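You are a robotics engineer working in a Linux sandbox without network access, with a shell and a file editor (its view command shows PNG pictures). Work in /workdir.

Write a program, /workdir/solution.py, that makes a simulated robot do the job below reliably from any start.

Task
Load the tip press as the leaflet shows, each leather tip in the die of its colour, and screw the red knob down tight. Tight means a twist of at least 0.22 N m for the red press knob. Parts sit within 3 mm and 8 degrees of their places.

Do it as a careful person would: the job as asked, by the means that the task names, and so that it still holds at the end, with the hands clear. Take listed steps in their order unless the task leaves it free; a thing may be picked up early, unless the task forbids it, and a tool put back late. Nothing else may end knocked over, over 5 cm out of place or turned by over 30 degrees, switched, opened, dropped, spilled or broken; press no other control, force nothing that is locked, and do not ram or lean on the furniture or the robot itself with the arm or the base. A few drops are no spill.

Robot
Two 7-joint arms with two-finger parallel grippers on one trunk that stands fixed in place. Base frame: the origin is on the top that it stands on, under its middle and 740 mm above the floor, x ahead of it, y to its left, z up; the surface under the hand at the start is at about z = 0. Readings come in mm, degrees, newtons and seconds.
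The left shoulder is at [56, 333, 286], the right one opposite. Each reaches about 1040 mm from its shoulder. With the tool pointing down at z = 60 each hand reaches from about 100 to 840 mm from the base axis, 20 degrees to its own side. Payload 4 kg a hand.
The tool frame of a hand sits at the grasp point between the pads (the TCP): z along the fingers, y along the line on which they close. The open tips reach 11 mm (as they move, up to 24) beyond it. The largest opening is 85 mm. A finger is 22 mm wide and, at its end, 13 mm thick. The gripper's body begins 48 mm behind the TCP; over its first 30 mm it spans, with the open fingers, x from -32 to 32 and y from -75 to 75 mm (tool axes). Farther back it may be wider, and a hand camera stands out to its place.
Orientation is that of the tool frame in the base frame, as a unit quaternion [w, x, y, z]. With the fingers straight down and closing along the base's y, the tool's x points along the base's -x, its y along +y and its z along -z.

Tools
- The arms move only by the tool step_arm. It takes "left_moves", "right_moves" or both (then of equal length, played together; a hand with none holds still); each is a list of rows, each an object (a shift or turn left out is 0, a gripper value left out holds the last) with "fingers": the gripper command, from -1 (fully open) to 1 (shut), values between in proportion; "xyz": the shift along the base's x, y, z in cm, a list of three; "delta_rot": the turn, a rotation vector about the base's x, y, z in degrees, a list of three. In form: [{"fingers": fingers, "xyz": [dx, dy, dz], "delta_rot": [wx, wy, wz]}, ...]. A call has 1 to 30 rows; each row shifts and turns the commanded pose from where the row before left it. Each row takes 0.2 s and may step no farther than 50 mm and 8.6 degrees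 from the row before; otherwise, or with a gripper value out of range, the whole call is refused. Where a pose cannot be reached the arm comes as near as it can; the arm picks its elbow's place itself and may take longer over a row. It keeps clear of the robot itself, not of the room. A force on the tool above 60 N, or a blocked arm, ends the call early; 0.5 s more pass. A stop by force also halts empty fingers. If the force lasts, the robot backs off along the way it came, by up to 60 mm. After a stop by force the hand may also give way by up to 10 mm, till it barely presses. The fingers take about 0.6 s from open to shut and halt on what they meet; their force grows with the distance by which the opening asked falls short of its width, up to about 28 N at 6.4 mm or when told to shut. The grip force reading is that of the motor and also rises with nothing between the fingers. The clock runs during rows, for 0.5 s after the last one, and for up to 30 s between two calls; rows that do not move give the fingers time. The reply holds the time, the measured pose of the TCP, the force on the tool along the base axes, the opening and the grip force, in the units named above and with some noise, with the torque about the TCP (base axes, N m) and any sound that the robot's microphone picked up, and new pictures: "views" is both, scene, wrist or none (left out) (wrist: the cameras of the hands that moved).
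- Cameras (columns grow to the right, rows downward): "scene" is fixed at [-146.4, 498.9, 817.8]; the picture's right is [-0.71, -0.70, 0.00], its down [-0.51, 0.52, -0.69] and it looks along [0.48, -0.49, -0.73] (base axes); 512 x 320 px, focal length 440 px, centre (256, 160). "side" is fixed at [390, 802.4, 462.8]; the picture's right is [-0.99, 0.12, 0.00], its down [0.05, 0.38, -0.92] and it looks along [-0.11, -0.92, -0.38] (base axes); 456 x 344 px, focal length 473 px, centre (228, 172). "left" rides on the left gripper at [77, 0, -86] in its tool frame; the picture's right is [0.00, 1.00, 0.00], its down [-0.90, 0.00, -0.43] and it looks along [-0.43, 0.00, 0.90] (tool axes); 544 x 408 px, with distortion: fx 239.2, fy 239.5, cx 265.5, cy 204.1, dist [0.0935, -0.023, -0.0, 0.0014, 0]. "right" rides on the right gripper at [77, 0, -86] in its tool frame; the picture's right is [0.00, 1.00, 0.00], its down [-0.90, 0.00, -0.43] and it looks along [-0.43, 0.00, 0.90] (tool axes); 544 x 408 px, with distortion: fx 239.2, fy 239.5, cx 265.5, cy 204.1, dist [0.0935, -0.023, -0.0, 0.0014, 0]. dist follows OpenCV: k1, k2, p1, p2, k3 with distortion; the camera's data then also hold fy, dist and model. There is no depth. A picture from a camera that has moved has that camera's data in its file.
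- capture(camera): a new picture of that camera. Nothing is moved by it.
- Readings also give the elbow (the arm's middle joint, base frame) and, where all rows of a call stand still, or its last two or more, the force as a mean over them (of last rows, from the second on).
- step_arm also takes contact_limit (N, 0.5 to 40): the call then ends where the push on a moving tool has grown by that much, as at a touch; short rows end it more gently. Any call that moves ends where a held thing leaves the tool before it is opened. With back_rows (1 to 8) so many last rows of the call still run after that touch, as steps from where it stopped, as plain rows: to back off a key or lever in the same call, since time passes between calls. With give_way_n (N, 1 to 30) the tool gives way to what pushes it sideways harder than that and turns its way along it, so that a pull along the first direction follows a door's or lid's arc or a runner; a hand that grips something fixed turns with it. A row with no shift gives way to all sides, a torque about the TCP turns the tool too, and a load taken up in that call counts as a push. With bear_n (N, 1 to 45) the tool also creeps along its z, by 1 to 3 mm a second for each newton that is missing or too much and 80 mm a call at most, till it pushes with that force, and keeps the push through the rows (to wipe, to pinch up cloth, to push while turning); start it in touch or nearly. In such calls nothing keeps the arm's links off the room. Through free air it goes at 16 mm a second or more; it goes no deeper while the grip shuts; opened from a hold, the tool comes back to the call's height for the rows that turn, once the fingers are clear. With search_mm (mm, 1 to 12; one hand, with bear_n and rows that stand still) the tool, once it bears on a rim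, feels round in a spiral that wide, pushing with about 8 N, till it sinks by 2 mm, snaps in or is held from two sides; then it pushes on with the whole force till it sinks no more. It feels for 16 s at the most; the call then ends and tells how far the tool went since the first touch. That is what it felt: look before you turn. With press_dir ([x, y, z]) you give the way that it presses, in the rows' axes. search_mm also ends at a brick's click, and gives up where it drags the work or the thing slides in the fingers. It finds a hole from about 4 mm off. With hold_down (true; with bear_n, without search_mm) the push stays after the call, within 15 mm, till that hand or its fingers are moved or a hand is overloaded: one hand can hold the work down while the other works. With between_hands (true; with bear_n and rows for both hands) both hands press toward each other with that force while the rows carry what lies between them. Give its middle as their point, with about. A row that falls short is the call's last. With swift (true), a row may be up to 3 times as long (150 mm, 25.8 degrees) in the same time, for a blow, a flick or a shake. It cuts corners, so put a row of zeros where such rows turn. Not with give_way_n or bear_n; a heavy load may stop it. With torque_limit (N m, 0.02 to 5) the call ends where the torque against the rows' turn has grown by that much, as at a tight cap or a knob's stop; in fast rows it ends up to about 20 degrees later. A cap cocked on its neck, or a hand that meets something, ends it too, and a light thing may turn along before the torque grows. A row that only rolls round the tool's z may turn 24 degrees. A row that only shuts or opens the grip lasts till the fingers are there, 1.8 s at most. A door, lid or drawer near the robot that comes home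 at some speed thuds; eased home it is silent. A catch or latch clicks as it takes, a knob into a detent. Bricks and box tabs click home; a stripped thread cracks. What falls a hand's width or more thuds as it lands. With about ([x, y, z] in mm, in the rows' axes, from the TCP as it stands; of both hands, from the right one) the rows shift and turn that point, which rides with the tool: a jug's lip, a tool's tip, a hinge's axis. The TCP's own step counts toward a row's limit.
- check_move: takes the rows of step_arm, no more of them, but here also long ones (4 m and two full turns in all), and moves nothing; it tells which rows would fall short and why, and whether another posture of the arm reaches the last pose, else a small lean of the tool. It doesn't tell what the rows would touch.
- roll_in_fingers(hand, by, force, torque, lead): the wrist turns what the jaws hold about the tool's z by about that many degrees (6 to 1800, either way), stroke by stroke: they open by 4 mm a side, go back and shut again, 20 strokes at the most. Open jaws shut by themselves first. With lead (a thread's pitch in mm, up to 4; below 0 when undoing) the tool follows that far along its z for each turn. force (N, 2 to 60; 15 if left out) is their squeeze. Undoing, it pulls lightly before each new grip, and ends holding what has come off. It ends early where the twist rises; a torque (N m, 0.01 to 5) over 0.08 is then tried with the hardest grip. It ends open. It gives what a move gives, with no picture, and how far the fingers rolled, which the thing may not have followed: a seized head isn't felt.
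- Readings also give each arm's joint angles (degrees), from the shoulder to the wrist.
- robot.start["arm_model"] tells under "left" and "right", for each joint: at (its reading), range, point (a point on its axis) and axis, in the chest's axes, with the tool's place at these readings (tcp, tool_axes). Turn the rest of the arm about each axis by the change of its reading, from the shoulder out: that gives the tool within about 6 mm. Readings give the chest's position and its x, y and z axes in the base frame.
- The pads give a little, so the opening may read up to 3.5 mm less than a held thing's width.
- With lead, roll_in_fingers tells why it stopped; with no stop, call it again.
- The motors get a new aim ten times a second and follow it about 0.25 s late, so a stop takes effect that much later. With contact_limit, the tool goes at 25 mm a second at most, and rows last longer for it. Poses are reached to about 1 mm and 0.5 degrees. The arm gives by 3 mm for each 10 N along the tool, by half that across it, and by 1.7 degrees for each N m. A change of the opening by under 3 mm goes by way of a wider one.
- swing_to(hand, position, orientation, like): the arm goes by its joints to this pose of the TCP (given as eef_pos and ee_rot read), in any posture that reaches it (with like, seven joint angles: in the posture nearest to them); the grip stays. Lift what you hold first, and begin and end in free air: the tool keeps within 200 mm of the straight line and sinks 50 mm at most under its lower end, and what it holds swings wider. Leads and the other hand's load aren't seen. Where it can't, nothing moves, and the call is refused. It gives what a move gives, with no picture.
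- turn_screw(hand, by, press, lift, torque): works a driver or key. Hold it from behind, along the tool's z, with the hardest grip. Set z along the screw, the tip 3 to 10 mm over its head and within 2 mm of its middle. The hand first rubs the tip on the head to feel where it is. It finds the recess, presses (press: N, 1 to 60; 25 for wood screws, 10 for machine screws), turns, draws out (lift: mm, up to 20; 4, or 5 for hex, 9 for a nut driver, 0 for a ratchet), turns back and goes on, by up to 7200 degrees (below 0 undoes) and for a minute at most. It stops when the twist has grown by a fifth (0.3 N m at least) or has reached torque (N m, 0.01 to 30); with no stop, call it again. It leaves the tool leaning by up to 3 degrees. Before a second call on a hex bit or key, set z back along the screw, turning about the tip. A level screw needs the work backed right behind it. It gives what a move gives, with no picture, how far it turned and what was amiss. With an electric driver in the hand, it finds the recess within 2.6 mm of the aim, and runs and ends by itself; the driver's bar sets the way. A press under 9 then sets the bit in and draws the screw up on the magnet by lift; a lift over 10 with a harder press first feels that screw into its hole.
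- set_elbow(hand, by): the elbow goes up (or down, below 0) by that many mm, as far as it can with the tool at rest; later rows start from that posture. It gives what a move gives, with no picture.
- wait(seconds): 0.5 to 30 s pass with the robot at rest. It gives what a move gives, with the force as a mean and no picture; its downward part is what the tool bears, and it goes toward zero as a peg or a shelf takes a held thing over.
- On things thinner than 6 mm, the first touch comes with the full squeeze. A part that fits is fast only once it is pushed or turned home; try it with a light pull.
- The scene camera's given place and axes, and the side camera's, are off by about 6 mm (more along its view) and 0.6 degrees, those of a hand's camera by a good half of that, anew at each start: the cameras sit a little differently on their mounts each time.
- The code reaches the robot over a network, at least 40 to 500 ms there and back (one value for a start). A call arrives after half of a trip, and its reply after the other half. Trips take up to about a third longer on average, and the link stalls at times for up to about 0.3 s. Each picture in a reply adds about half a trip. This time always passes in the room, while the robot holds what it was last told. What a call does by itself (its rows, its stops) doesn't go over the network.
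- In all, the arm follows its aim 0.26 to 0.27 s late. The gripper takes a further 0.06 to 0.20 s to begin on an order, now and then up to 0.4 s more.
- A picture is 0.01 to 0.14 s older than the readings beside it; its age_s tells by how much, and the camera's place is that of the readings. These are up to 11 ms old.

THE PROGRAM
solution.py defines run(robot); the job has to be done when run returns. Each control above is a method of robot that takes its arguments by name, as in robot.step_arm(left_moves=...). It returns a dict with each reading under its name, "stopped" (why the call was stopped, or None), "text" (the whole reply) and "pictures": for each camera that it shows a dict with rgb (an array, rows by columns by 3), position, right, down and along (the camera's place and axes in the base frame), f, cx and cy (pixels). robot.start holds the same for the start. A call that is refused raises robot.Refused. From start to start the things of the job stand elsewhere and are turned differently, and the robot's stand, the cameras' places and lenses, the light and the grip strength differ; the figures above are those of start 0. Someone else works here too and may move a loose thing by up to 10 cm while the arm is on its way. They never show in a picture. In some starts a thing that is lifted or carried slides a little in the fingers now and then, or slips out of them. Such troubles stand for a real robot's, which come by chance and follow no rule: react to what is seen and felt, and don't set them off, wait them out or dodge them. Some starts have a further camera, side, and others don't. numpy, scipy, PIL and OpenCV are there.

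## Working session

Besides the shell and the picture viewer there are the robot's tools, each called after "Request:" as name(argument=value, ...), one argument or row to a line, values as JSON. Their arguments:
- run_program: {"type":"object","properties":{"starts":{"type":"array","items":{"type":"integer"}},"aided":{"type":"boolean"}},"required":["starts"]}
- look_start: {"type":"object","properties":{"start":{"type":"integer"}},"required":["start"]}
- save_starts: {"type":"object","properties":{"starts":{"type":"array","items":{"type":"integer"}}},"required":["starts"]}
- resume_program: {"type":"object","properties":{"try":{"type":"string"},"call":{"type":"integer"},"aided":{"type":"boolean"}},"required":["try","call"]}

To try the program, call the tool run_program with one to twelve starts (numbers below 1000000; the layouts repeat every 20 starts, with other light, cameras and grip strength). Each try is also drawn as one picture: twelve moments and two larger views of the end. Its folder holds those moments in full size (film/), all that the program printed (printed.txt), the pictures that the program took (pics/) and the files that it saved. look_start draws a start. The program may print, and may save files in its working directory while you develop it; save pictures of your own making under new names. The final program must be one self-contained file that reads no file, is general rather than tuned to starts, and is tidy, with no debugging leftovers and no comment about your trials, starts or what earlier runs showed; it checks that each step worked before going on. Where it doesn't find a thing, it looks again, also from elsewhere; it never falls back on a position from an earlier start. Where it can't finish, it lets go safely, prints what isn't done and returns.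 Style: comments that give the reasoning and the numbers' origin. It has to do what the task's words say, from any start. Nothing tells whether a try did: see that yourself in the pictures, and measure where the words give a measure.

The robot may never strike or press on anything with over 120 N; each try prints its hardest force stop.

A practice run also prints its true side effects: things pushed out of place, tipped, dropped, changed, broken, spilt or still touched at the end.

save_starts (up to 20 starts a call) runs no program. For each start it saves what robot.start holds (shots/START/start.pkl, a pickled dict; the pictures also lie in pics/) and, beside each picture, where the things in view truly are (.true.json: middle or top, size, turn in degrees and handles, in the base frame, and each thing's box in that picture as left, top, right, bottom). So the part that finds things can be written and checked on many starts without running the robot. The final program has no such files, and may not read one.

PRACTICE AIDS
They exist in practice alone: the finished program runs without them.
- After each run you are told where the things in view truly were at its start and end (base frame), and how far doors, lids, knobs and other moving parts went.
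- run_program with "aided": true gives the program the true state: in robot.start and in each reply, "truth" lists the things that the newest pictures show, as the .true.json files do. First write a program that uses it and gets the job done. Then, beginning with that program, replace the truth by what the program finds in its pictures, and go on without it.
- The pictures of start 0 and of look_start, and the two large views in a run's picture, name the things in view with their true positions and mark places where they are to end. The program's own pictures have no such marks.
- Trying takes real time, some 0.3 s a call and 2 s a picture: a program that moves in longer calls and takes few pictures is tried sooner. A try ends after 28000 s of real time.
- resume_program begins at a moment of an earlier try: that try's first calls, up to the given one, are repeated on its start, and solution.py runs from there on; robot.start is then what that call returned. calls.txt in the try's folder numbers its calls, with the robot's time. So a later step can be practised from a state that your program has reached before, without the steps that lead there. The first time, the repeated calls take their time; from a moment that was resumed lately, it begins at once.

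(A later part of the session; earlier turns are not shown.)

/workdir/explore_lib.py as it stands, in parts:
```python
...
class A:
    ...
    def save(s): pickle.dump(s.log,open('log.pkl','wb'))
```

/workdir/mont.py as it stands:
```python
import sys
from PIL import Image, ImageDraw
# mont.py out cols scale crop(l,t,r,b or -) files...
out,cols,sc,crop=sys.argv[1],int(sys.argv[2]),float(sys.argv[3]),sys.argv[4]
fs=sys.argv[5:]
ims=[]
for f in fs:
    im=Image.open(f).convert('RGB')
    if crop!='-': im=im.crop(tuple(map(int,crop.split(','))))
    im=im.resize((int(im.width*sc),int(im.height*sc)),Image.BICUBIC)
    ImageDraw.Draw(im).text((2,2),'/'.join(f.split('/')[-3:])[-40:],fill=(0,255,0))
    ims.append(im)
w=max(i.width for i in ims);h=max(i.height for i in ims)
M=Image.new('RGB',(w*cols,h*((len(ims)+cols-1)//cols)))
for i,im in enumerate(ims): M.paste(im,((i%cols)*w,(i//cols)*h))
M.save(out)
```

Request:
run_program(
  starts=[0],
  aided=true,
)

```text
start 0: the program ran to its end; ended at 151 s after 84 calls; force stops 0; side effects: none; picture: runs/003_start0/film.png
truly, at the start (base frame, mm): tip press base middle [308.0, -32.0, 52.0], turned -93.0 degrees; blue leather tip middle [385.0, -78.0, 13.0], turned 60.0 degrees; brass plunger middle [406.0, 209.0, 14.0], turned 76.0 degrees; brown leather tip middle [256.0, 237.0, 4.0], turned 10.0 degrees; brass plunger middle [313.0, 223.0, 14.0], turned 146.0 degrees; black leather tip middle [222.0, -3.0, 13.0], turned 27.0 degrees; brass plunger middle [149.0, 96.0, 14.0], turned 22.0 degrees; pressure plate middle [338.0, -271.0, 15.0], turned 108.0 degrees; red press knob middle [245.0, -203.0, 20.0], turned -36.0 degrees; tip press board middle [313.0, -33.0, 5.0], turned -93.0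 degrees; tip press leaflet middle [582.0, 73.0, 133.0], turned -90.0 degrees
truly, at the end (base frame, mm): tip press base middle [308.0, -32.0, 52.0], turned -93.0 degrees; blue leather tip middle [385.0, -78.0, 13.0], turned 60.0 degrees; brass plunger middle [406.0, 209.0, 14.0], turned 76.0 degrees; brown leather tip middle [256.0, 237.0, 4.0], turned 10.0 degrees; brass plunger middle [313.0, 223.0, 14.0], turned 146.0 degrees; black leather tip middle [222.0, -3.0, 13.0], turned 27.0 degrees; brass plunger middle [149.0, 96.0, 14.0], turned 22.0 degrees; pressure plate middle [338.0, -271.0, 15.0], turned 108.0 degrees; red press knob middle [245.0, -203.0, 20.0], turned -36.0 degrees; tip press leaflet middle [582.0, 73.0, 133.0], turned -90.0 degrees; tip press board middle [313.0, -33.0, 5.0], turned -93.0 degrees
top_z': [0.0, 8.0]}, {'name': 'brass plunger', 'centre': [313.0, 223.0, 14.0], 'size': [19.0, 19.0, 28.0], 'yaw': 146.0, 'tilt': 0, 'foot_top_z': [0.0, 28.0]}, {'name': 'black leather tip', 'centre': [222.0, -3.0, 13.0], 'size': [14.0, 14.0, 8.0], 'yaw': 27.0, 'tilt': 0, 'foot_top_z': [9.0, 17.0]}, {'name': 'brass plunger', 'centre': [149.0, 96.0, 14.0], 'size': [19.0, 19.0, 28.0], 'yaw': 22.0, 'tilt': 0, 'foot_top_z': [0.0, 28.0]}, {'name': 'pressure plate', 'centre': [338.0, -271.0, 15.0], 'size': [78.0, 78.0, 20.0], 'yaw': 108.0, 'tilt': 7, 'foot_top_z': [-1.0, 31.0]}, {'name': 'red press knob', 'centre': [245.0, -203.0, 20.0], 'size': [39.0, 39.0, 21.0], 'yaw': -36.0, 'tilt': 0, 'foot_top_z': [9.0, 30.0]}, {'name': 'tip press board', 'centre': [313.0, -33.0, 5.0], 'size': [400.0, 190.0, 9.0], 'yaw': -93.0, 'tilt': 0, 'foot_top_z': [0.0, 9.0]}, {'name': 'tip press leaflet', 'centre': [582.0, 73.0, 133.0], 'size': [420.0, 193.0, 265.0], 'yaw':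 -90.0, 'tilt': 0, 'foot_top_z': [0.0, 265.0]}], 'pictures': {}}
 r 124.0 [ 300. -100.  200.] -> [298.8, -99.7, 198.1]  [-4.4, 67.1, -111.9, 114.7, 59.8, 98.6, 153.1] F [-0.1, 0.0, 0.4] w 85.0 0.1
trunk r 126.6 [167.9 -61.1 222.5] -> [192.8, -70.3, 217.5]  [16.2, 95.0, -147.7, 118.9, 56.6, 117.5, 175.2] F [0.5, -0.9, 0.3] w 85.0 0.0
trunk r 128.4 [  81.1 -140.5  211.1] -> [94.9, -133.2, 212.8]  [2.3, 76.0, -150.9, 145.3, 49.3, 84.6, 139.1] F [0.3, -1.0, -0.6] w 85.0 0.1
trunk r 130.3 [ 182.6 -105.4  268.4] -> [178.2, -106.9, 265.7]  [16.7, 110.7, -175.5, 119.0, 46.8, 117.4, 175.2] F [-0.4, -0.1, -1.5] w 85.0 0.1
 r 133.2 [ 330. -100.  200.] -> [323.0, -101.6, 198.3]  [-3.9, 70.3, -113.0, 111.4, 62.3, 103.9, 154.2] F [-0.3, -0.2, 0.0] w 85.0 0.0
 l 135.3 [330. 250. 200.] -> [328.1, 250.6, 200.8]  [-48.5, 23.9, -83.7, 122.3, 28.4, 58.4, 129.5] F [0.6, 0.3, 0.0] w 85.1 0.0
hand r 138.3 [330.   34.  329.8] -> [330.3, 34.5, 329.5]  [-13.9, 89.3, -136.1, 124.5, 86.9, 72.1, 154.0] F [-0.5, 0.0, -0.9] w 85.0 0.1
 l 141.2 [330. 250. 200.] -> [328.6, 250.6, 200.8]  [-48.7, 24.0, -83.8, 122.2, 28.4, 58.3, 129.6] F [0.1, -0.5, 0.6] w 14.8 0.1
 l 145.3 [330. 250. 200.] -> [329.8, 250.7, 198.7]  [-35.4, 64.7, -115.7, 122.3, 54.9, 96.0, 175.3] F [-0.3, 0.3, 0.0] w 14.8 0.1
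 l 148.1 [330. 250. 200.] -> [329.9, 250.8, 198.8]  [-35.4, 64.7, -115.7, 122.3, 54.9, 96.0, 175.2] F [-0.3, -0.2, -0.4] w 39.1 0.0
 l 150.8 [330. 250. 200.] -> [329.9, 250.8, 198.7]  [-35.4, 64.7, -115.7, 122.3, 54.9, 96.0, 175.2] F [0.7, -1.0, 0.4] w 85.4 0.0
```

```bash
cd /workdir; sed -e "s/'truth':.*//" runs/003_start0/printed.txt | cut -c1-700 | head -76; python3 -c "
import pickle
from PIL import Image
L=pickle.load(open('runs/003_start0/log.pkl','rb'))
for i,(t,r) in enumerate(L):
    Image.fromarray(r['pictures']['right']['rgb']).save(f'pics/e3_{i:02d}_{t}.png')
"; python3 mont.py pics/a.png 3 1 - pics/e3_*_trunk.png pics/e3_*_hand.png
```

```text
 l 1.3 [400. 400. 330.] -> [398.6, 398.3, 328.3]  [-71.9, 30.8, -93.8, 95.6, 30.6, 86.8, 155.8] F [-0.3, -0.2, -0.8] w 85.1 0.1
 r 3.0 [308. -32. 170.] -> [309.5, -31.6, 169.8]  [29.8, 34.2, -12.7, 92.9, -9.6, 72.9, 143.1] F [0.9, 0.4, -0.1] w 85.0 0.1
base r 4.6 [339.6 -32.  149.5] -> [341.6, -32.4, 150.1]  [28.2, 38.5, -12.2, 88.9, -8.3, 73.1, 144.9] F [0.7, 0.1, 0.2] w 85.0 0.0
 r 6.3 [308. -32. 170.] -> [308.1, -31.7, 170.6]  [42.9, 20.6, -9.3, 109.4, 4.1, 50.1, 125.8] F [0.1, -0.6, 0.6] w 85.0 0.0
base r 7.9 [288.2 -32.  152.2] -> [288.6, -31.8, 152.3]  [44.7, 21.1, -9.7, 113.0, 4.7, 46.1, 123.1] F [-0.4, -0.4, -0.3] w 85.0 0.0
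 r 9.8 [308. -32. 170.] -> [307.8, -32.0, 169.7]  [77.1, 16.1, 10.8, 123.8, 35.7, 35.7, 84.7] F [0.1, -0.4, -0.4] w 85.0 0.0
base r 11.5 [240.6 -32.  132.8] -> [239.1, -31.4, 133.5]  [88.4, 19.4, 9.8, 129.5, 41.1, 33.6, 65.8] F [0.0, 0.1, 0.3] w 85.0 0.1
 r 14.0 [308. -32. 170.] -> [307.3, -31.2, 169.1]  [67.4, 23.4, 13.8, 106.2, 4.5, 55.5, 62.6] F [0.6, 0.7, 0.4] w 85.0 0.0
base r 15.8 [288.1   2.5 147. ] -> [287.8, 1.7, 145.9]  [71.8, 27.6, 14.0, 104.5, 2.9, 53.6, 59.1] F [-0.6, -0.3, 0.0] w 85.0 0.0
 r 17.6 [308. -32. 170.] -> [307.2, -31.0, 169.9]  [55.8, 16.4, 14.0, 117.1, -17.2, 41.5, 59.9] F [-0.6, -0.6, 0.1] w 85.0 0.1
base r 19.2 [308.  -32.9 153.8] -> [306.7, -32.4, 153.2]  [54.8, 18.1, 13.1, 118.6, -18.5, 38.5, 61.6] F [0.3, 0.0, -0.6] w 85.0 0.0
 r 21.9 [308. -32. 170.] -> [307.8, -32.4, 170.1]  [84.2, 25.0, 15.4, 112.4, 29.2, 52.8, 60.3] F [0.2, -0.4, -0.5] w 85.0 0.1
base r 23.9 [242.4   5.8 126.6] -> [242.1, 5.0, 127.3]  [92.9, 32.0, 13.9, 110.6, 26.2, 52.3, 50.8] F [-0.1, 0.0, 0.0] w 85.0 0.0
 r 26.0 [308. -32. 170.] -> [306.7, -32.4, 169.8]  [33.4, 22.1, -22.4, 109.0, 10.9, 51.1, 119.0] F [-0.9, 1.0, -0.4] w 85.0 0.0
base r 27.6 [288.2 -32.  152.2] -> [285.4, -31.5, 151.0]  [36.0, 22.7, -22.3, 112.7, 11.9, 46.9, 115.1] F [-0.6, 0.7, -0.4] w 85.0 0.0
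 r 30.1 [308. -32. 170.] -> [308.7, -32.7, 169.8]  [14.6, 20.4, -43.1, 117.9, 21.3, 38.6, 169.6] F [-0.3, 0.1, 0.1] w 85.0 0.0
base r 31.9 [288.1 -66.5 147. ] -> [287.4, -67.5, 145.8]  [7.7, 20.4, -49.2, 126.5, 27.4, 32.6, 164.0] F [0.0, 0.4, -0.3] w 85.0 0.0
 r 33.8 [308. -32. 170.] -> [306.6, -31.5, 169.3]  [14.7, 43.7, -67.2, 100.6, 42.8, 76.7, 175.2] F [0.7, -0.2, 0.6] w 85.0 0.1
base r 35.4 [308.  -31.1 153.8] -> [306.5, -30.7, 153.3]  [14.4, 47.1, -69.4, 101.7, 46.5, 76.9, 171.6] F [0.4, 0.1, -0.1] w 85.0 0.0
 r 37.4 [308. -32. 170.] -> [306.5, -31.5, 161.8]  [14.6, 83.1, -116.3, 106.4, 73.3, 117.4, 175.5] F [0.3, 0.1, 0.2] w 85.0 0.1
base r 38.4 [325.1 -41.9 152.2] -> [305.1, -31.7, 161.7]  [14.7, 82.9, -116.2, 106.5, 73.1, 117.3, 175.2] F [0.8, -0.5, -0.3] w 85.0 0.0
 r 42.4 [308. -32. 170.] -> [309.3, -32.2, 169.0]  [2.5, 58.5, -93.0, 108.1, 59.4, 83.0, 70.3] F [0.5, -0.2, 0.1] w 85.0 0.0
 r 44.0 [ 245. -203.  150.] -> [268.6, -139.5, 158.5]  [-9.6, 47.5, -107.3, 145.2, 73.6, 73.4, 57.0] F [-0.3, -0.3, -0.4] w 85.0 0.1
knob r 45.0 [ 221.8 -216.4   72.6] -> [268.3, -139.2, 158.3]  [-9.4, 47.6, -107.1, 144.9, 73.3, 73.5, 57.3] F [-0.5, 0.1, -1.0] w 85.0 0.0
 r 47.1 [ 245. -203.  150.] -> [245.1, -204.2, 148.8]  [-17.5, 68.4, -117.0, 136.6, 56.1, 91.2, 115.8] F [0.4, 0.5, -1.3] w 85.0 0.1
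knob r 48.8 [ 249.1 -195.9   78.5] -> [248.0, -196.5, 76.7]  [-12.8, 76.2, -104.7, 142.2, 70.3, 87.9, 109.4] F [0.3, -0.1, 0.3] w 85.0 0.0
 r 50.2 [ 245. -203.  150.] -> [248.9, -197.3, 92.0]  [-20.5, 71.5, -107.1, 145.0, 70.6, 80.3, 119.6] F [-0.1, -0.3, -0.6] w 85.0 0.1
knob r 51.5 [ 245.  -225.1   74.7] -> [248.8, -197.6, 92.1]  [-24.6, 59.5, -97.3, 144.9, 70.6, 64.7, 127.2] F [0.6, -1.2, -0.1] w 85.0 0.0
 r 53.4 [ 245. -203.  150.] -> [245.3, -203.3, 150.4]  [-29.0, 45.5, -101.1, 136.4, 50.8, 65.4, 106.7] F [-0.3, 0.8, 0.1] w 85.0 0.1
 r 54.8 [ 338. -271.  150.] -> [283.6, -231.1, 151.2]  [-45.2, 46.8, -109.7, 144.8, 64.1, 60.5, 105.1] F [-0.2, 0.7, 0.4] w 85.0 0.1
plate r 55.8 [ 314.8 -284.4   67.6] -> [283.6, -231.0, 151.2]  [-45.1, 46.8, -109.7, 144.8, 64.1, 60.5, 105.0] F [-0.2, -1.1, -0.9] w 85.0 0.1
 r 57.6 [ 338. -271.  150.] -> [338.9, -270.6, 149.7]  [-41.7, 62.1, -103.9, 126.6, 59.3, 83.4, 153.5] F [0.2, 0.4, -0.6] w 85.0 0.1
plate r 59.4 [ 342.1 -263.9   73.5] -> [342.2, -263.5, 72.3]  [-36.4, 68.8, -92.2, 132.2, 72.7, 77.4, 145.6] F [-1.6, 0.5, -0.2] w 85.0 0.1
 r 61.9 [ 338. -271.  150.] -> [336.4, -270.9, 148.8]  [-38.1, 109.4, -150.6, 130.3, 63.6, 117.3, 175.3] F [0.4, 0.2, 0.1] w 85.0 0.0
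plate r 62.9 [ 338.  -293.1   69.7] -> [334.7, -272.6, 141.5]  [-38.6, 110.5, -150.2, 131.0, 64.2, 117.6, 175.4] F [0.4, -0.7, -0.1] w 85.0 0.2
 r 65.6 [ 338. -271.  150.] -> [339.5, -268.7, 149.0]  [-36.2, 72.8, -112.8, 126.9, 62.5, 96.9, 114.1] F [1.0, 0.0, 0.9] w 85.0 0.2
 r 69.7 [313. 223. 150.] -> [315.6, 223.4, 149.4]  [38.7, 66.2, -80.0, 96.1, 101.1, 86.2, 74.9] F [0.0, -0.2, -0.3] w 85.0 0.0
plunger r 72.5 [289.8 209.6  66.6] -> [292.5, 211.1, 65.3]  [41.4, 73.1, -74.1, 102.3, 108.8, 85.0, 64.0] F [-0.9, -0.2, 0.5] w 85.0 0.1
 r 74.8 [313. 223. 150.] -> [315.2, 224.1, 147.5]  [40.1, 70.1, -81.6, 59.7, 68.4, 93.0, 141.2] F [-0.1, 1.1, 0.2] w 85.0 0.1
plunger r 76.6 [317.1 230.1  72.5] -> [320.7, 232.3, 71.0]  [39.9, 76.5, -79.2, 61.9, 72.8, 87.1, 139.9] F [-0.1, 0.5, 0.0] w 85.0 0.1
 r 78.7 [313. 223. 150.] -> [314.8, 223.8, 149.2]  [18.2, 72.8, -90.9, 95.9, 86.3, 62.2, 152.7] F [-0.8, -0.5, -0.2] w 85.0 0.1
plunger r 80.7 [313.  200.9  68.7] -> [314.4, 203.0, 66.8]  [15.8, 79.9, -85.3, 102.7, 97.0, 57.2, 146.8] F [-0.1, 0.4, 0.8] w 85.0 0.1
 r 83.3 [313. 223. 150.] -> [316.3, 223.7, 148.8]  [40.1, 69.5, -80.4, 59.7, 67.3, 92.5, 111.3] F [-0.1, 0.4, -0.6] w 85.0 0.1
 r 85.9 [385. -78. 150.] -> [387.0, -76.4, 147.2]  [-10.3, 54.3, -89.6, 139.2, 102.4, 70.0, 71.9] F [0.5, 0.3, 0.1] w 85.0 0.2
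tip r 87.5 [361.8 -91.4  65.6] -> [374.0, -83.3, 91.4]  [-3.7, 68.5, -86.0, 145.2, 113.3, 84.0, 63.3] F [0.6, 0.1, -0.1] w 85.0 0.1
 r 89.9 [385. -78. 150.] -> [383.8, -79.5, 151.6]  [-6.9, 66.6, -96.2, 105.5, 66.0, 89.4, 140.3] F [0.4, -0.2, 0.1] w 85.0 0.1
tip r 91.7 [389.1 -70.9  71.5] -> [388.2, -73.0, 72.0]  [-4.8, 73.8, -88.8, 108.7, 74.8, 84.3, 137.1] F [-0.4, 0.6, -0.5] w 85.0 0.1
 r 93.8 [385. -78. 150.] -> [384.0, -79.2, 152.3]  [-27.6, 82.4, -109.8, 121.7, 77.1, 73.1, 172.2] F [0.6, 0.6, -0.1] w 85.0 0.0
tip r 95.8 [ 385.  -100.1   67.7] -> [384.3, -101.9, 69.7]  [-31.6, 92.3, -101.4, 126.6, 88.1, 71.0, 174.4] F [0.2, 0.3, 0.4] w 85.0 0.1
 r 98.5 [385. -78. 150.] -> [385.0, -78.3, 150.8]  [-6.8, 65.4, -94.4, 104.9, 64.9, 88.1, 111.0] F [-0.3, -0.7, -0.4] w 85.0 0.1
 r 100.0 [ 350. -150.  120.] -> [350.2, -152.1, 119.5]  [-17.9, 61.8, -91.8, 120.1, 64.3, 77.9, 79.9] F [-0.4, -0.1, -0.2] w 85.0 0.1
wait r 101.3 None -> [350.5, -151.7, 119.4]  [-17.9, 61.9, -91.8, 120.0, 64.2, 77.9, 80.2] F [0.0, -0.5, -0.5] w 85.0 0.1
wait r 102.5 None -> [350.5, -151.7, 119.5]  [-17.9, 61.9, -91.8, 120.0, 64.3, 77.9, 80.2] F [-0.5, 0.7, -0.4] w 85.0 0.0
wait r 103.8 None -> [350.5, -151.7, 119.5]  [-17.9, 61.9, -91.8, 120.0, 64.2, 77.9, 80.2] F [-0.4, 0.5, -0.2] w 85.0 0.0
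 r 105.1 [ 350.3 -150.   120. ] -> [350.5, -151.7, 119.5]  [-17.9, 61.9, -91.8, 120.0, 64.2, 77.9, 80.2] F [-0.1, -0.1, 0.4] w 85.0 0.1
 r 106.5 [ 350.6 -150.   120. ] -> [350.6, -151.7, 120.5]  [-18.0, 61.8, -92.0, 119.9, 64.1, 78.0, 80.2] F [0.6, -0.2, 0.9] w 85.0 0.2
 r 107.8 [ 350.9 -150.   120. ] -> [350.6, -151.7, 120.4]  [-18.0, 61.8, -92.0, 119.9, 64.1, 78.0, 80.2] F [-0.5, -0.4, 0.4] w 85.0 0.1
 r 109.2 [ 350.6 -150.   120. ] -> [350.0, -151.1, 120.4]  [-17.8, 61.8, -91.9, 120.0, 64.1, 77.9, 80.1] F [-1.3, 0.5, 0.4] w 85.0 0.0
 r 110.6 [ 350.3 -150.   120. ] -> [350.0, -151.1, 120.4]  [-17.8, 61.8, -91.9, 119.9, 64.1, 77.9, 80.1] F [0.4, -0.1, 0.1] w 85.0 0.1
 r 111.9 [ 350.3 -149.5  120. ] -> [350.0, -151.1, 120.4]  [-17.8, 61.8, -91.9, 119.9, 64.1, 77.9, 80.1] F [0.4, 0.0, 0.0] w 85.0 0.0
 r 113.3 [ 350.3 -149.   120. ] -> [349.9, -149.7, 120.6]  [-17.6, 61.8, -91.8, 119.8, 64.1, 77.9, 80.0] F [-0.5, -0.6, 0.1] w 85.0 0.2
 r 114.7 [ 350.3 -150.   120. ] -> [350.1, -151.3, 120.2]  [-17.8, 61.8, -91.9, 120.0, 64.1, 77.9, 80.1] F [0.5, -0.5, 0.0] w 85.0 0.0
 r 116.0 [ 350.3 -150.   119. ] -> [349.7, -151.0, 119.3]  [-17.8, 61.8, -91.8, 120.0, 64.2, 77.8, 80.0] F [-0.2, 0.4, 0.2] w 85.0 0.0
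 r 117.4 [ 350.3 -150.   118. ] -> [349.8, -151.1, 118.3]  [-17.7, 61.9, -91.6, 120.1, 64.4, 77.7, 80.0] F [0.0, 0.0, -0.4] w 85.0 0.1
 r 118.8 [ 350.3 -150.   120. ] -> [349.6, -151.1, 121.0]  [-17.9, 61.6, -92.0, 120.0, 63.9, 77.9, 80.1] F [0.8, -0.6, -0.7] w 85.0 0.0
 r 120.1 [ 350.3 -150.   100. ] -> [347.7, -151.1, 102.0]  [-17.0, 63.0, -89.5, 121.5, 66.6, 76.0, 78.4] F [0.5, 0.2, -0.5] w 85.0 0.1
{'stopped': None, 'text': "right hand would fall short: row 3 (row 3: the arm would meet the robot's body; short by 107.0 mm and 0.0 degrees; no clear posture reaches the last pose from here)", 'right hand would fall short': "row 3 (row 3: the arm would meet the robot's body; short by 107.0 mm and 0.0 degrees; no clear posture reaches the last pose from here)", 
{'stopped': None, 'text': 'every row is in reach', 'every row is in reach': '', 
{'stopped': None, 'text': 'every row is in reach', 'every row is in reach': '', 
 r 124.0 [ 300. -100.  200.] -> [298.8, -99.7, 198.1]  [-4.4, 67.1, -111.9, 114.7, 59.8, 98.6, 153.1] F [-0.1, 0.0, 0.4] w 85.0 0.1
trunk r 126.6 [167.9 -61.1 222.5] -> [192.8, -70.3, 217.5]  [16.2, 95.0, -147.7, 118.9, 56.6, 117.5, 175.2] F [0.5, -0.9, 0.3] w 85.0 0.0
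trunk r 128.4 [  81.1 -140.5  211.1] -> [94.9, -133.2, 212.8]  [2.3, 76.0, -150.9, 145.3, 49.3, 84.6, 139.1] F [0.3, -1.0, -0.6] w 85.0 0.1
trunk r 130.3 [ 182.6 -105.4  268.4] -> [178.2, -106.9, 265.7]  [16.7, 110.7, -175.5, 119.0, 46.8, 117.4, 175.2] F [-0.4, -0.1, -1.5] w 85.0 0.1
 r 133.2 [ 330. -100.  200.] -> [323.0, -101.6, 198.3]  [-3.9, 70.3, -113.0, 111.4, 62.3, 103.9, 154.2] F [-0.3, -0.2, 0.0] w 85.0 0.0
 l 135.3 [330. 250. 200.] -> [328.1, 250.6, 200.8]  [-48.5, 23.9, -83.7, 122.3, 28.4, 58.4, 129.5] F [0.6, 0.3, 0.0] w 85.1 0.0
hand r 138.3 [330.   34.  329.8] -> [330.3, 34.5, 329.5]  [-13.9, 89.3, -136.1, 124.5, 86.9, 72.1, 154.0] F [-0.5, 0.0, -0.9] w 85.0 0.1
```

View /workdir/pics/a.png

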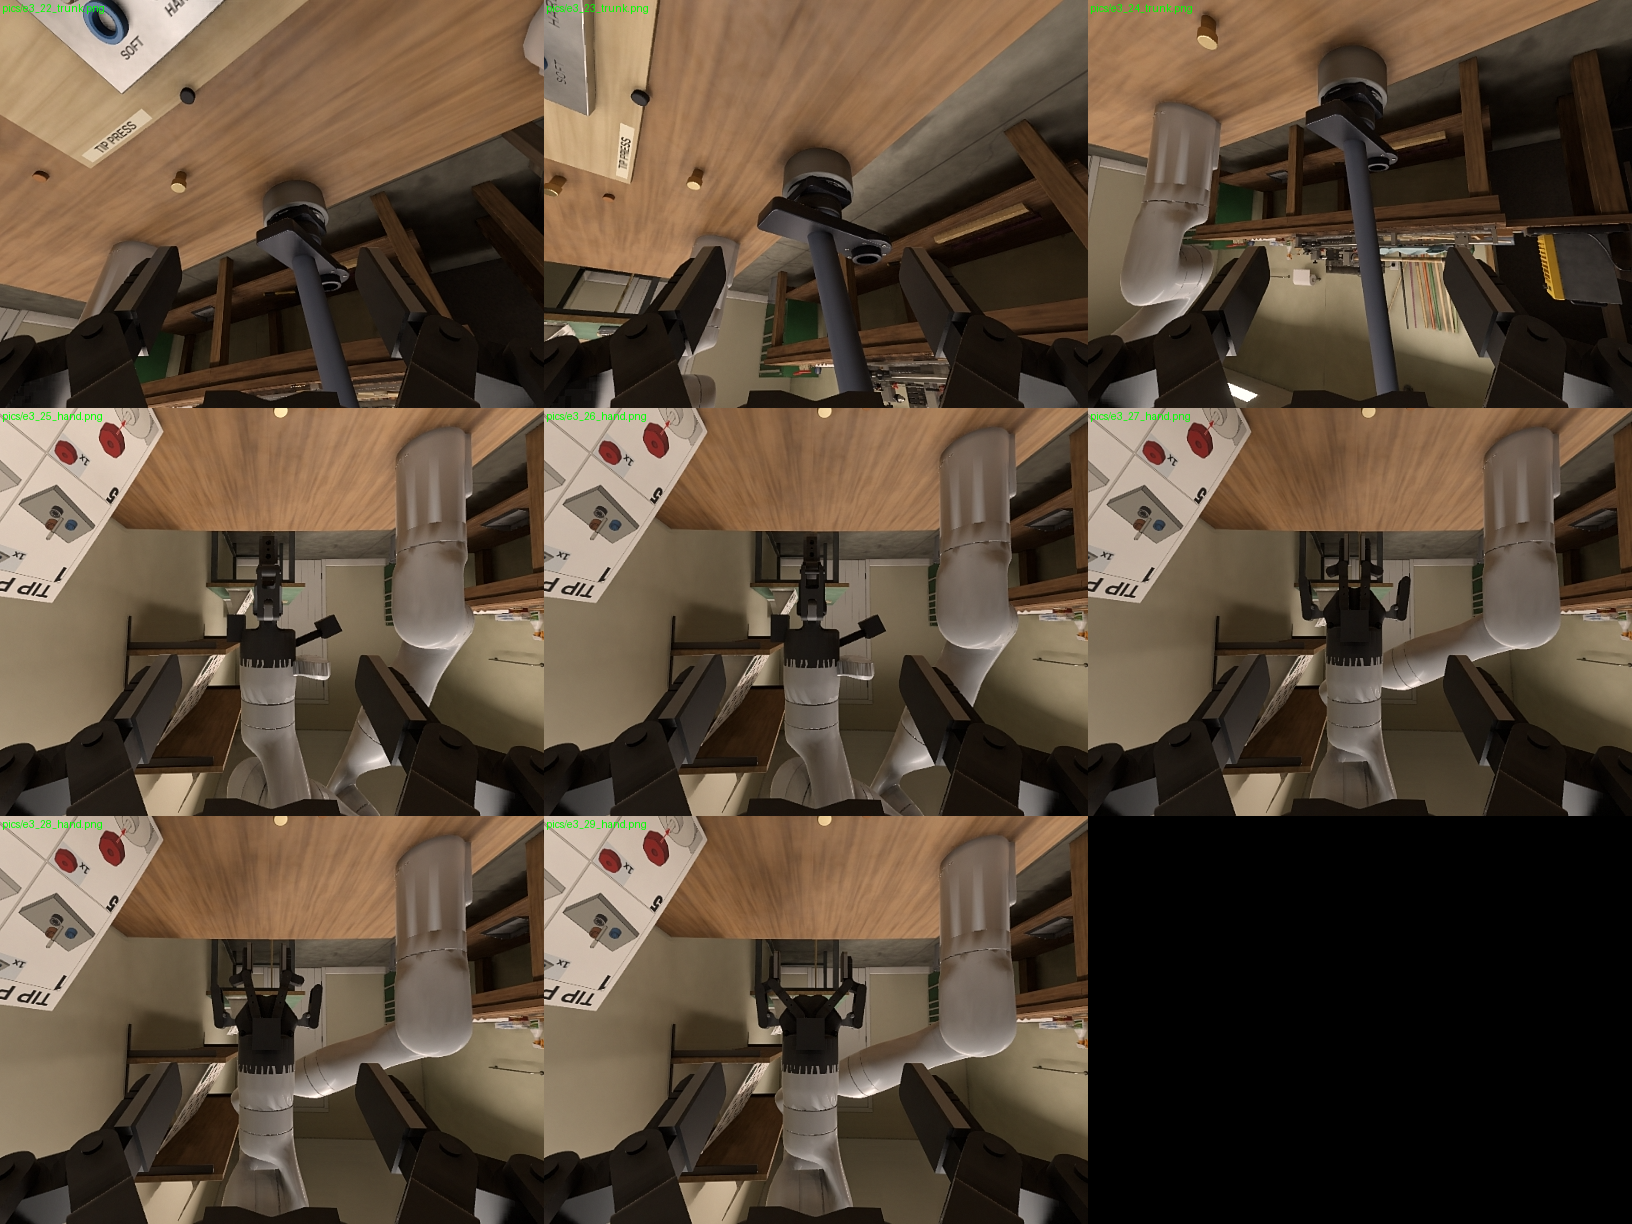

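```bash
cd /workdir; python3 mont.py pics/a.png 3 3 180,110,360,270 pics/e3_02_base.png pics/e3_05_base.png pics/e3_08_base.png pics/e3_16_plunger.png pics/e3_18_plunger.png pics/e3_21_tip.png pics/e3_11_knob.png pics/e3_14_plate.png pics/e3_20_tip.png
```

```text
(no output)
```

View /workdir/pics/a.png

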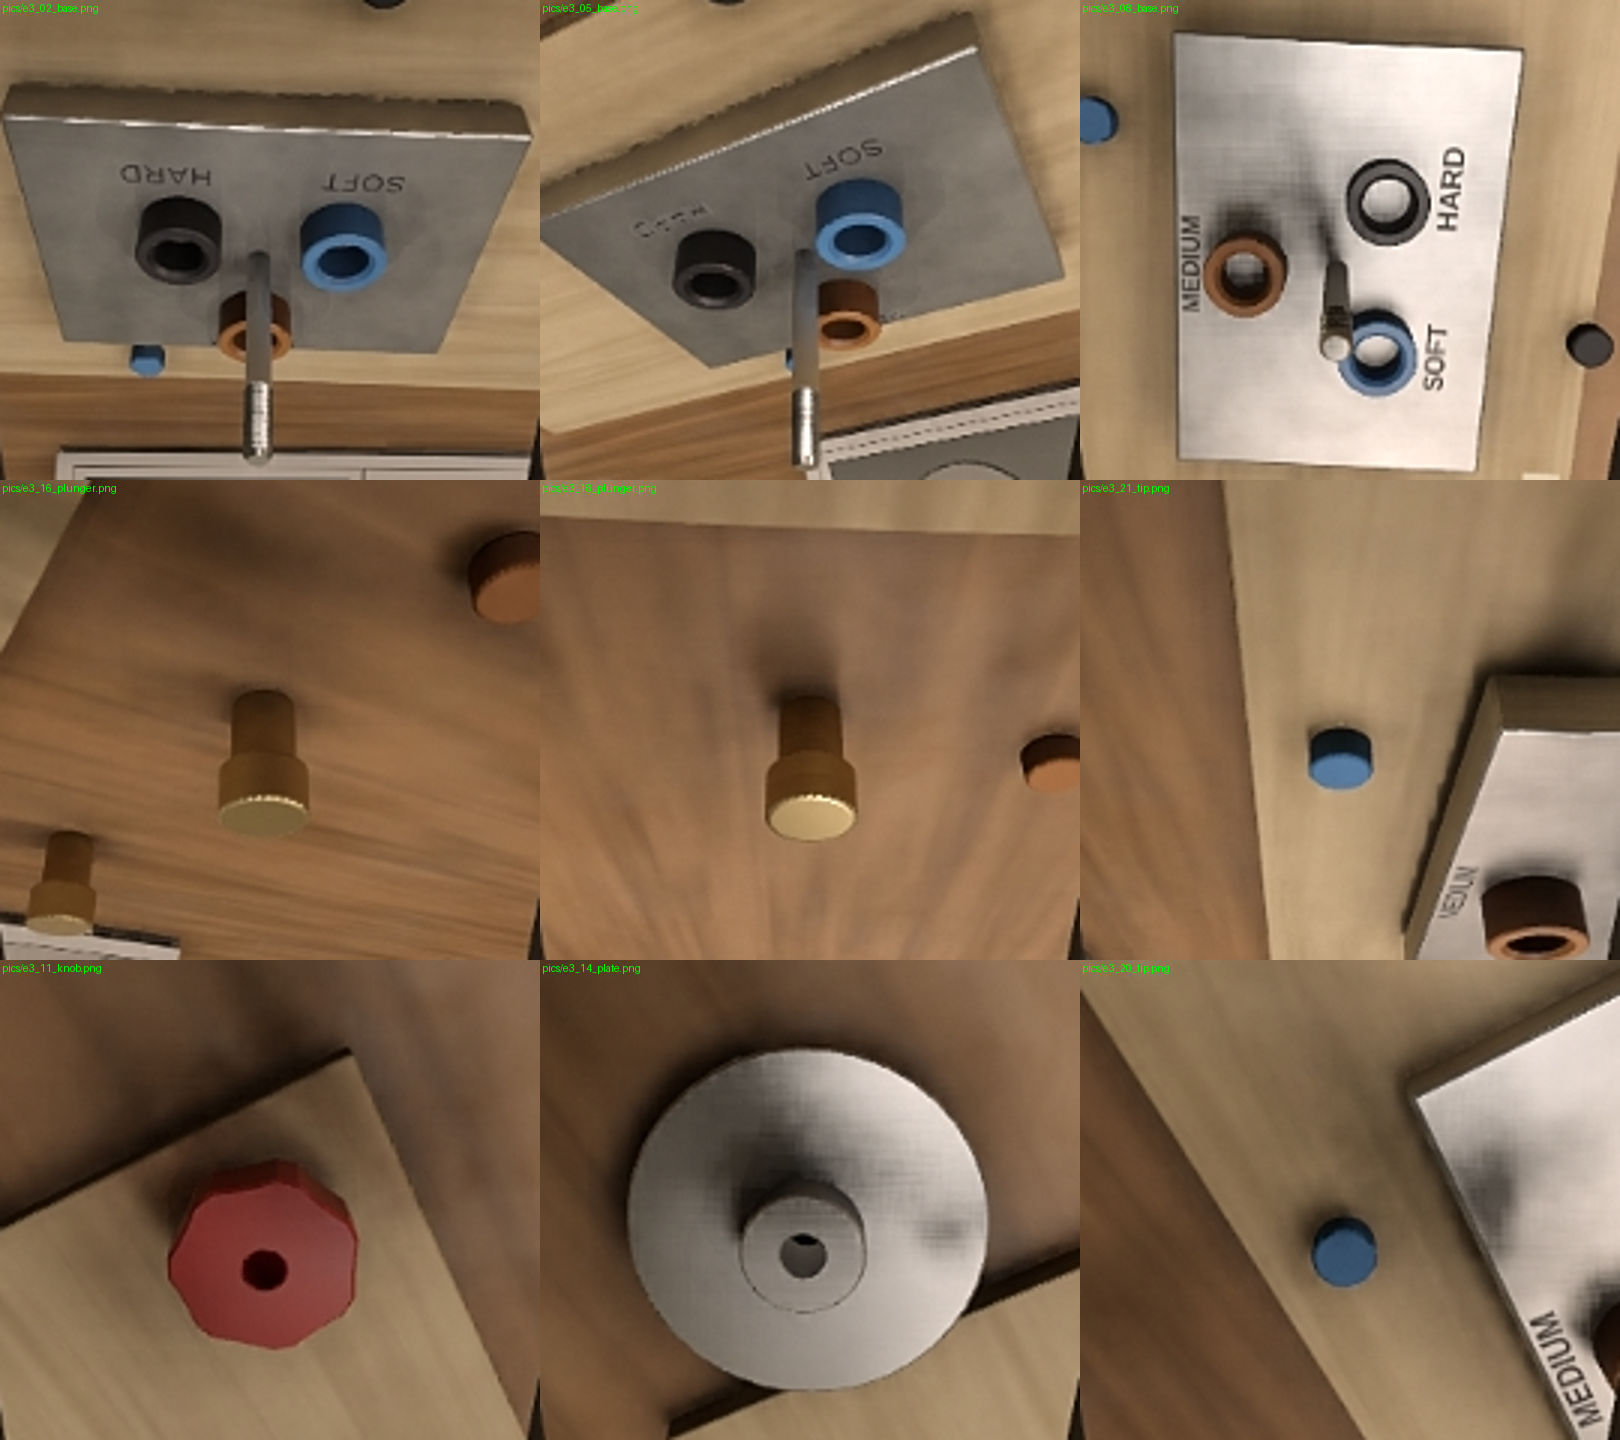

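```bash
cd /workdir; mkdir -p dev; cat > dev/fit0.py <<'E'
import numpy as np, cv2, pickle, sys
from scipy.spatial.transform import Rotation as Rot
from scipy.ndimage import map_coordinates
from scipy.optimize import least_squares
def rv(v): return Rot.from_rotvec(np.radians(v)).as_matrix()
class View:
    def __init__(s,p):
        s.p=p; s.rgb=p['rgb']; s.C0=np.c_[p['right'],p['down'],p['along']]; s.C0=Rot.from_matrix(s.C0).as_matrix(); s.o0=np.array(p['position'])
        s.lab=cv2.cvtColor(p['rgb'].astype(np.float32)/255,cv2.COLOR_RGB2Lab)
    def pose(s,m): return s.C0@rv(m[3:]), s.o0+s.C0@m[:3]
    def proj(s,P,m):
        C,o=s.pose(m); q=(P-o)@C; x=q[:,0]/q[:,2]; y=q[:,1]/q[:,2]; k1,k2,p1,p2,k3=s.p['dist']; r2=x*x+y*y; g=1+r2*(k1+r2*(k2+r2*k3))
        return np.c_[s.p['f']*(x*g+2*p1*x*y+p2*(r2+2*x*x))+s.p['cx'], s.p['fy']*(y*g+p1*(r2+2*y*y)+2*p2*x*y)+s.p['cy']]
def hidden(P,o,tubes,boxes):
    D=o-P; out=np.zeros(len(P),bool); e=0.25
    for cx,cy,ri,ro,z0,z1 in tubes:
        a=(z0+e-P[:,2])/D[:,2]; b=(z1-e-P[:,2])/D[:,2]; t0=np.maximum(np.minimum(a,b),0); t1=np.minimum(np.maximum(a,b),1)
        q=P[:,:2]-[cx,cy]; d=D[:,:2]; tm=np.clip(-(q*d).sum(1)/(d*d).sum(1),t0,t1)
        r=lambda t: np.linalg.norm(q+d*t[:,None],axis=1)
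        out|=(t1>t0)&(r(tm)<ro-e)&(np.maximum(r(t0),r(t1))>ri+e)
    for lo,hi in boxes:
        a=(np.array(lo)+e-P)/D; b=(np.array(hi)-e-P)/D
        out|=np.maximum(np.minimum(a,b).max(1),0)<np.minimum(np.maximum(a,b).min(1),1)
    return out
def circ(cx,cy,r,z,n=40):
    a=np.linspace(0,2*np.pi,n,endpoint=False)
    return np.c_[cx+r*np.cos(a),cy+r*np.sin(a),np.full(n,z)], np.c_[-np.sin(a),np.cos(a),0*a]
def line(a,b,n=12):
    a=np.array(a,float);b=np.array(b,float);t=np.linspace(.1,.9,n)[:,None]
    return a+(b-a)*t, np.tile((b-a)/np.linalg.norm(b-a),(n,1))
def sil(cx,cy,r,z0,z1,o,n=6):
    d=o[:2]-[cx,cy]; a=np.arctan2(d[1],d[0]); b=np.arccos(min(1,r/np.linalg.norm(d)))
    return [line([cx+r*np.cos(a+k*b),cy+r*np.sin(a+k*b),z0],[cx+r*np.cos(a+k*b),cy+r*np.sin(a+k*b),z1],n) for k in(1,-1)]
def fit(views,model,S,free,widths=(6,4,3,2,1.5,1.5),out=None,crop=60,sc=4):
    S=dict(S)
    def geo(S,v):
        m=np.array([S['m%d'%i] for i in range(6)]); R=rv([S['rx'],S['ry'],0])@rv([0,0,S['rz']]); c=np.array([S['x'],S['y'],S['z']])
        o=(v.pose(m)[1]-c)@R; E,tubes,boxes=model(S,o)
        P=np.vstack([e[0] for e in E]); T=np.vstack([e[1] for e in E])
        return m,R,c,o,P,T,tubes,boxes
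    for w in widths:
        M=[]
        for v in views:
            m,R,c,o,P,T,tubes,boxes=geo(S,v)
            uv=v.proj(P@R.T+c,m); t=v.proj((P+.1*T)@R.T+c,m)-uv; t/=np.linalg.norm(t,axis=1)[:,None]; n=np.c_[-t[:,1],t[:,0]]
            ok=~hidden(P,o,tubes,boxes)&(uv[:,1]>8)&((uv[:,1]<240)|(abs(uv[:,0]-266)<80))&(uv[:,1]<370)
            s=np.arange(-w-1,w+1.01,.25); Q=uv[:,None]+n[:,None]*s[None,:,None]
            pr=sum(np.stack([map_coordinates(v.lab[...,k],[Q[...,1]+j*t[:,1:],Q[...,0]+j*t[:,:1]],order=1,mode='nearest') for k in range(3)],-1) for j in(-1,0,1))/3
            g=np.linalg.norm((pr[:,6:]-pr[:,:-6])*[1,2,2],axis=2); ss=s[3:-3]
            i=np.argmax(g*np.exp(-.5*(ss/w)**2),1); gi=g[np.arange(len(g)),i]
            near=np.abs(ss[None]-ss[i][:,None])<=1.0; ww=np.maximum(g-.7*gi[:,None],0)*near; off=(ww*ss).sum(1)/(ww.sum(1)+1e-9)
            ok&=gi>4
            M.append((ok,uv+n*off[:,None],n,np.minimum(gi/12,1)))
        def res(x):
            S2=dict(S); S2.update(zip(free,x)); r=[]
            for v,(ok,q,n,wt) in zip(views,M):
                m,R,c,o,P,T,_,_=geo(S2,v); r.append((((v.proj(P@R.T+c,m)-q)*n).sum(1)*wt)[ok])
            return np.concatenate(r)
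        x0=np.array([S[k] for k in free],float)
        so=least_squares(lambda d:res(x0+d),0*x0,loss='cauchy',f_scale=max(w/4,.4),max_nfev=8,diff_step=None); S.update(zip(free,x0+so.x))
    r=so.fun; print('n',len(r),'med',np.median(abs(r)).round(3),{k:round(float(S[k]),2) for k in free})
    if out:
        ims=[]
        for v,(ok,q,n,wt) in zip(views,M):
            m,R,c,o,P,T,tubes,boxes=geo(S,v); uv=v.proj(P@R.T+c,m)[ok]; c0=np.round((uv.max(0)+uv.min(0))/2).astype(int)-crop
            im=cv2.resize(cv2.getRectSubPix(v.rgb,(2*crop,2*crop),tuple((c0+crop-.5).tolist())),None,fx=sc,fy=sc,interpolation=cv2.INTER_CUBIC)
            for u in uv: cv2.circle(im,tuple(np.round((u-c0+.5)*sc-.5).astype(int).tolist()),1,(0,255,0),-1)
            ims.append(im)
        while len(ims)%3: ims.append(0*ims[0])
        cv2.imwrite(out,np.vstack([np.hstack(ims[i:i+3]) for i in range(0,len(ims),3)])[...,::-1])
    return S
def base(S,o):
    E=[];tubes=[];a,b,t=S['a'],S['b'],S['t']; ox,oy=S['ox'],S['oy']
    cs=[(ox+a,oy+b),(ox-a,oy+b),(ox-a,oy-b),(ox+a,oy-b)]
    for i in range(4): E.append(line([*cs[i],t],[*cs[(i+1)%4],t],20))
    for k,an in enumerate((90,210,330)):
        cx,cy=S['R']*np.cos(np.radians(an))+S.get('dx%d'%k,0),S['R']*np.sin(np.radians(an))+S.get('dy%d'%k,0)
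        E+=[circ(cx,cy,S['ro'],S['h']),circ(cx,cy,S['ro'],t),circ(cx,cy,S['ri'],t,20),circ(cx,cy,S['rc'],S['h'],20)]+sil(cx,cy,S['ro'],t,S['h'],o,4)
        tubes.append((cx,cy,S['ri'],S['ro'],t,S['h']))
    E+=[circ(0,0,S['rs'],S['H'],16)]+sil(0,0,S['rs'],t,S['H'],o,14); tubes.append((0,0,-9,S['rs'],t,S['H']))
    return E,tubes,[((ox-a,oy-b,0),(ox+a,oy+b,t))]
M0={'m%d'%i:0. for i in range(6)}
if __name__=='__main__':
    L=pickle.load(open('runs/003_start0/log.pkl','rb'))
    V=[View(r['pictures']['right']) for t,r in L if t=='base'][:9]
    S=dict(M0,x=312,y=-32,z=9,rx=0,ry=0,rz=-93,a=70,b=52,t=12,ox=0,oy=-4,R=28,ro=12.5,ri=7.8,rc=8.5,h=24,rs=4,H=85)
    S=fit(V,base,S,['x','y','z','rz','oy','R']+list(M0),widths=(8,6,4,3))
    S=fit(V,base,S,['x','y','rz','rx','ry','a','b','t','ox','oy','R','ro','ri','rc','h','rs','H']+list(M0),widths=(4,3,2,2,1.5,1.5,1.2),out='pics/a.png',crop=55,sc=4)
    pickle.dump(S,open('dev/S0.pkl','wb'))
E
time python3 dev/fit0.py
```

```text
n 3518 med 0.386 {'x': 308.47, 'y': -32.36, 'z': 13.41, 'rz': -92.58, 'oy': -0.4, 'R': 28.53, 'm0': -1.01, 'm1': -1.91, 'm2': 0.58, 'm3': -0.57, 'm4': -0.08, 'm5': -0.2}
n 3519 med 0.211 {'x': 308.61, 'y': -32.45, 'rz': -92.52, 'rx': -0.09, 'ry': -0.22, 'a': 72.26, 'b': 53.44, 't': 11.23, 'ox': -0.1, 'oy': -0.35, 'R': 29.34, 'ro': 12.98, 'ri': 7.81, 'rc': 7.68, 'h': 24.95, 'rs': 3.95, 'H': 82.46, 'm0': -0.98, 'm1': 0.27, 'm2': -6.66, 'm3': -0.06, 'm4': -0.09, 'm5': -0.25}
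real	0m11.118s
user	0m17.156s
sys	0m0.220s
```

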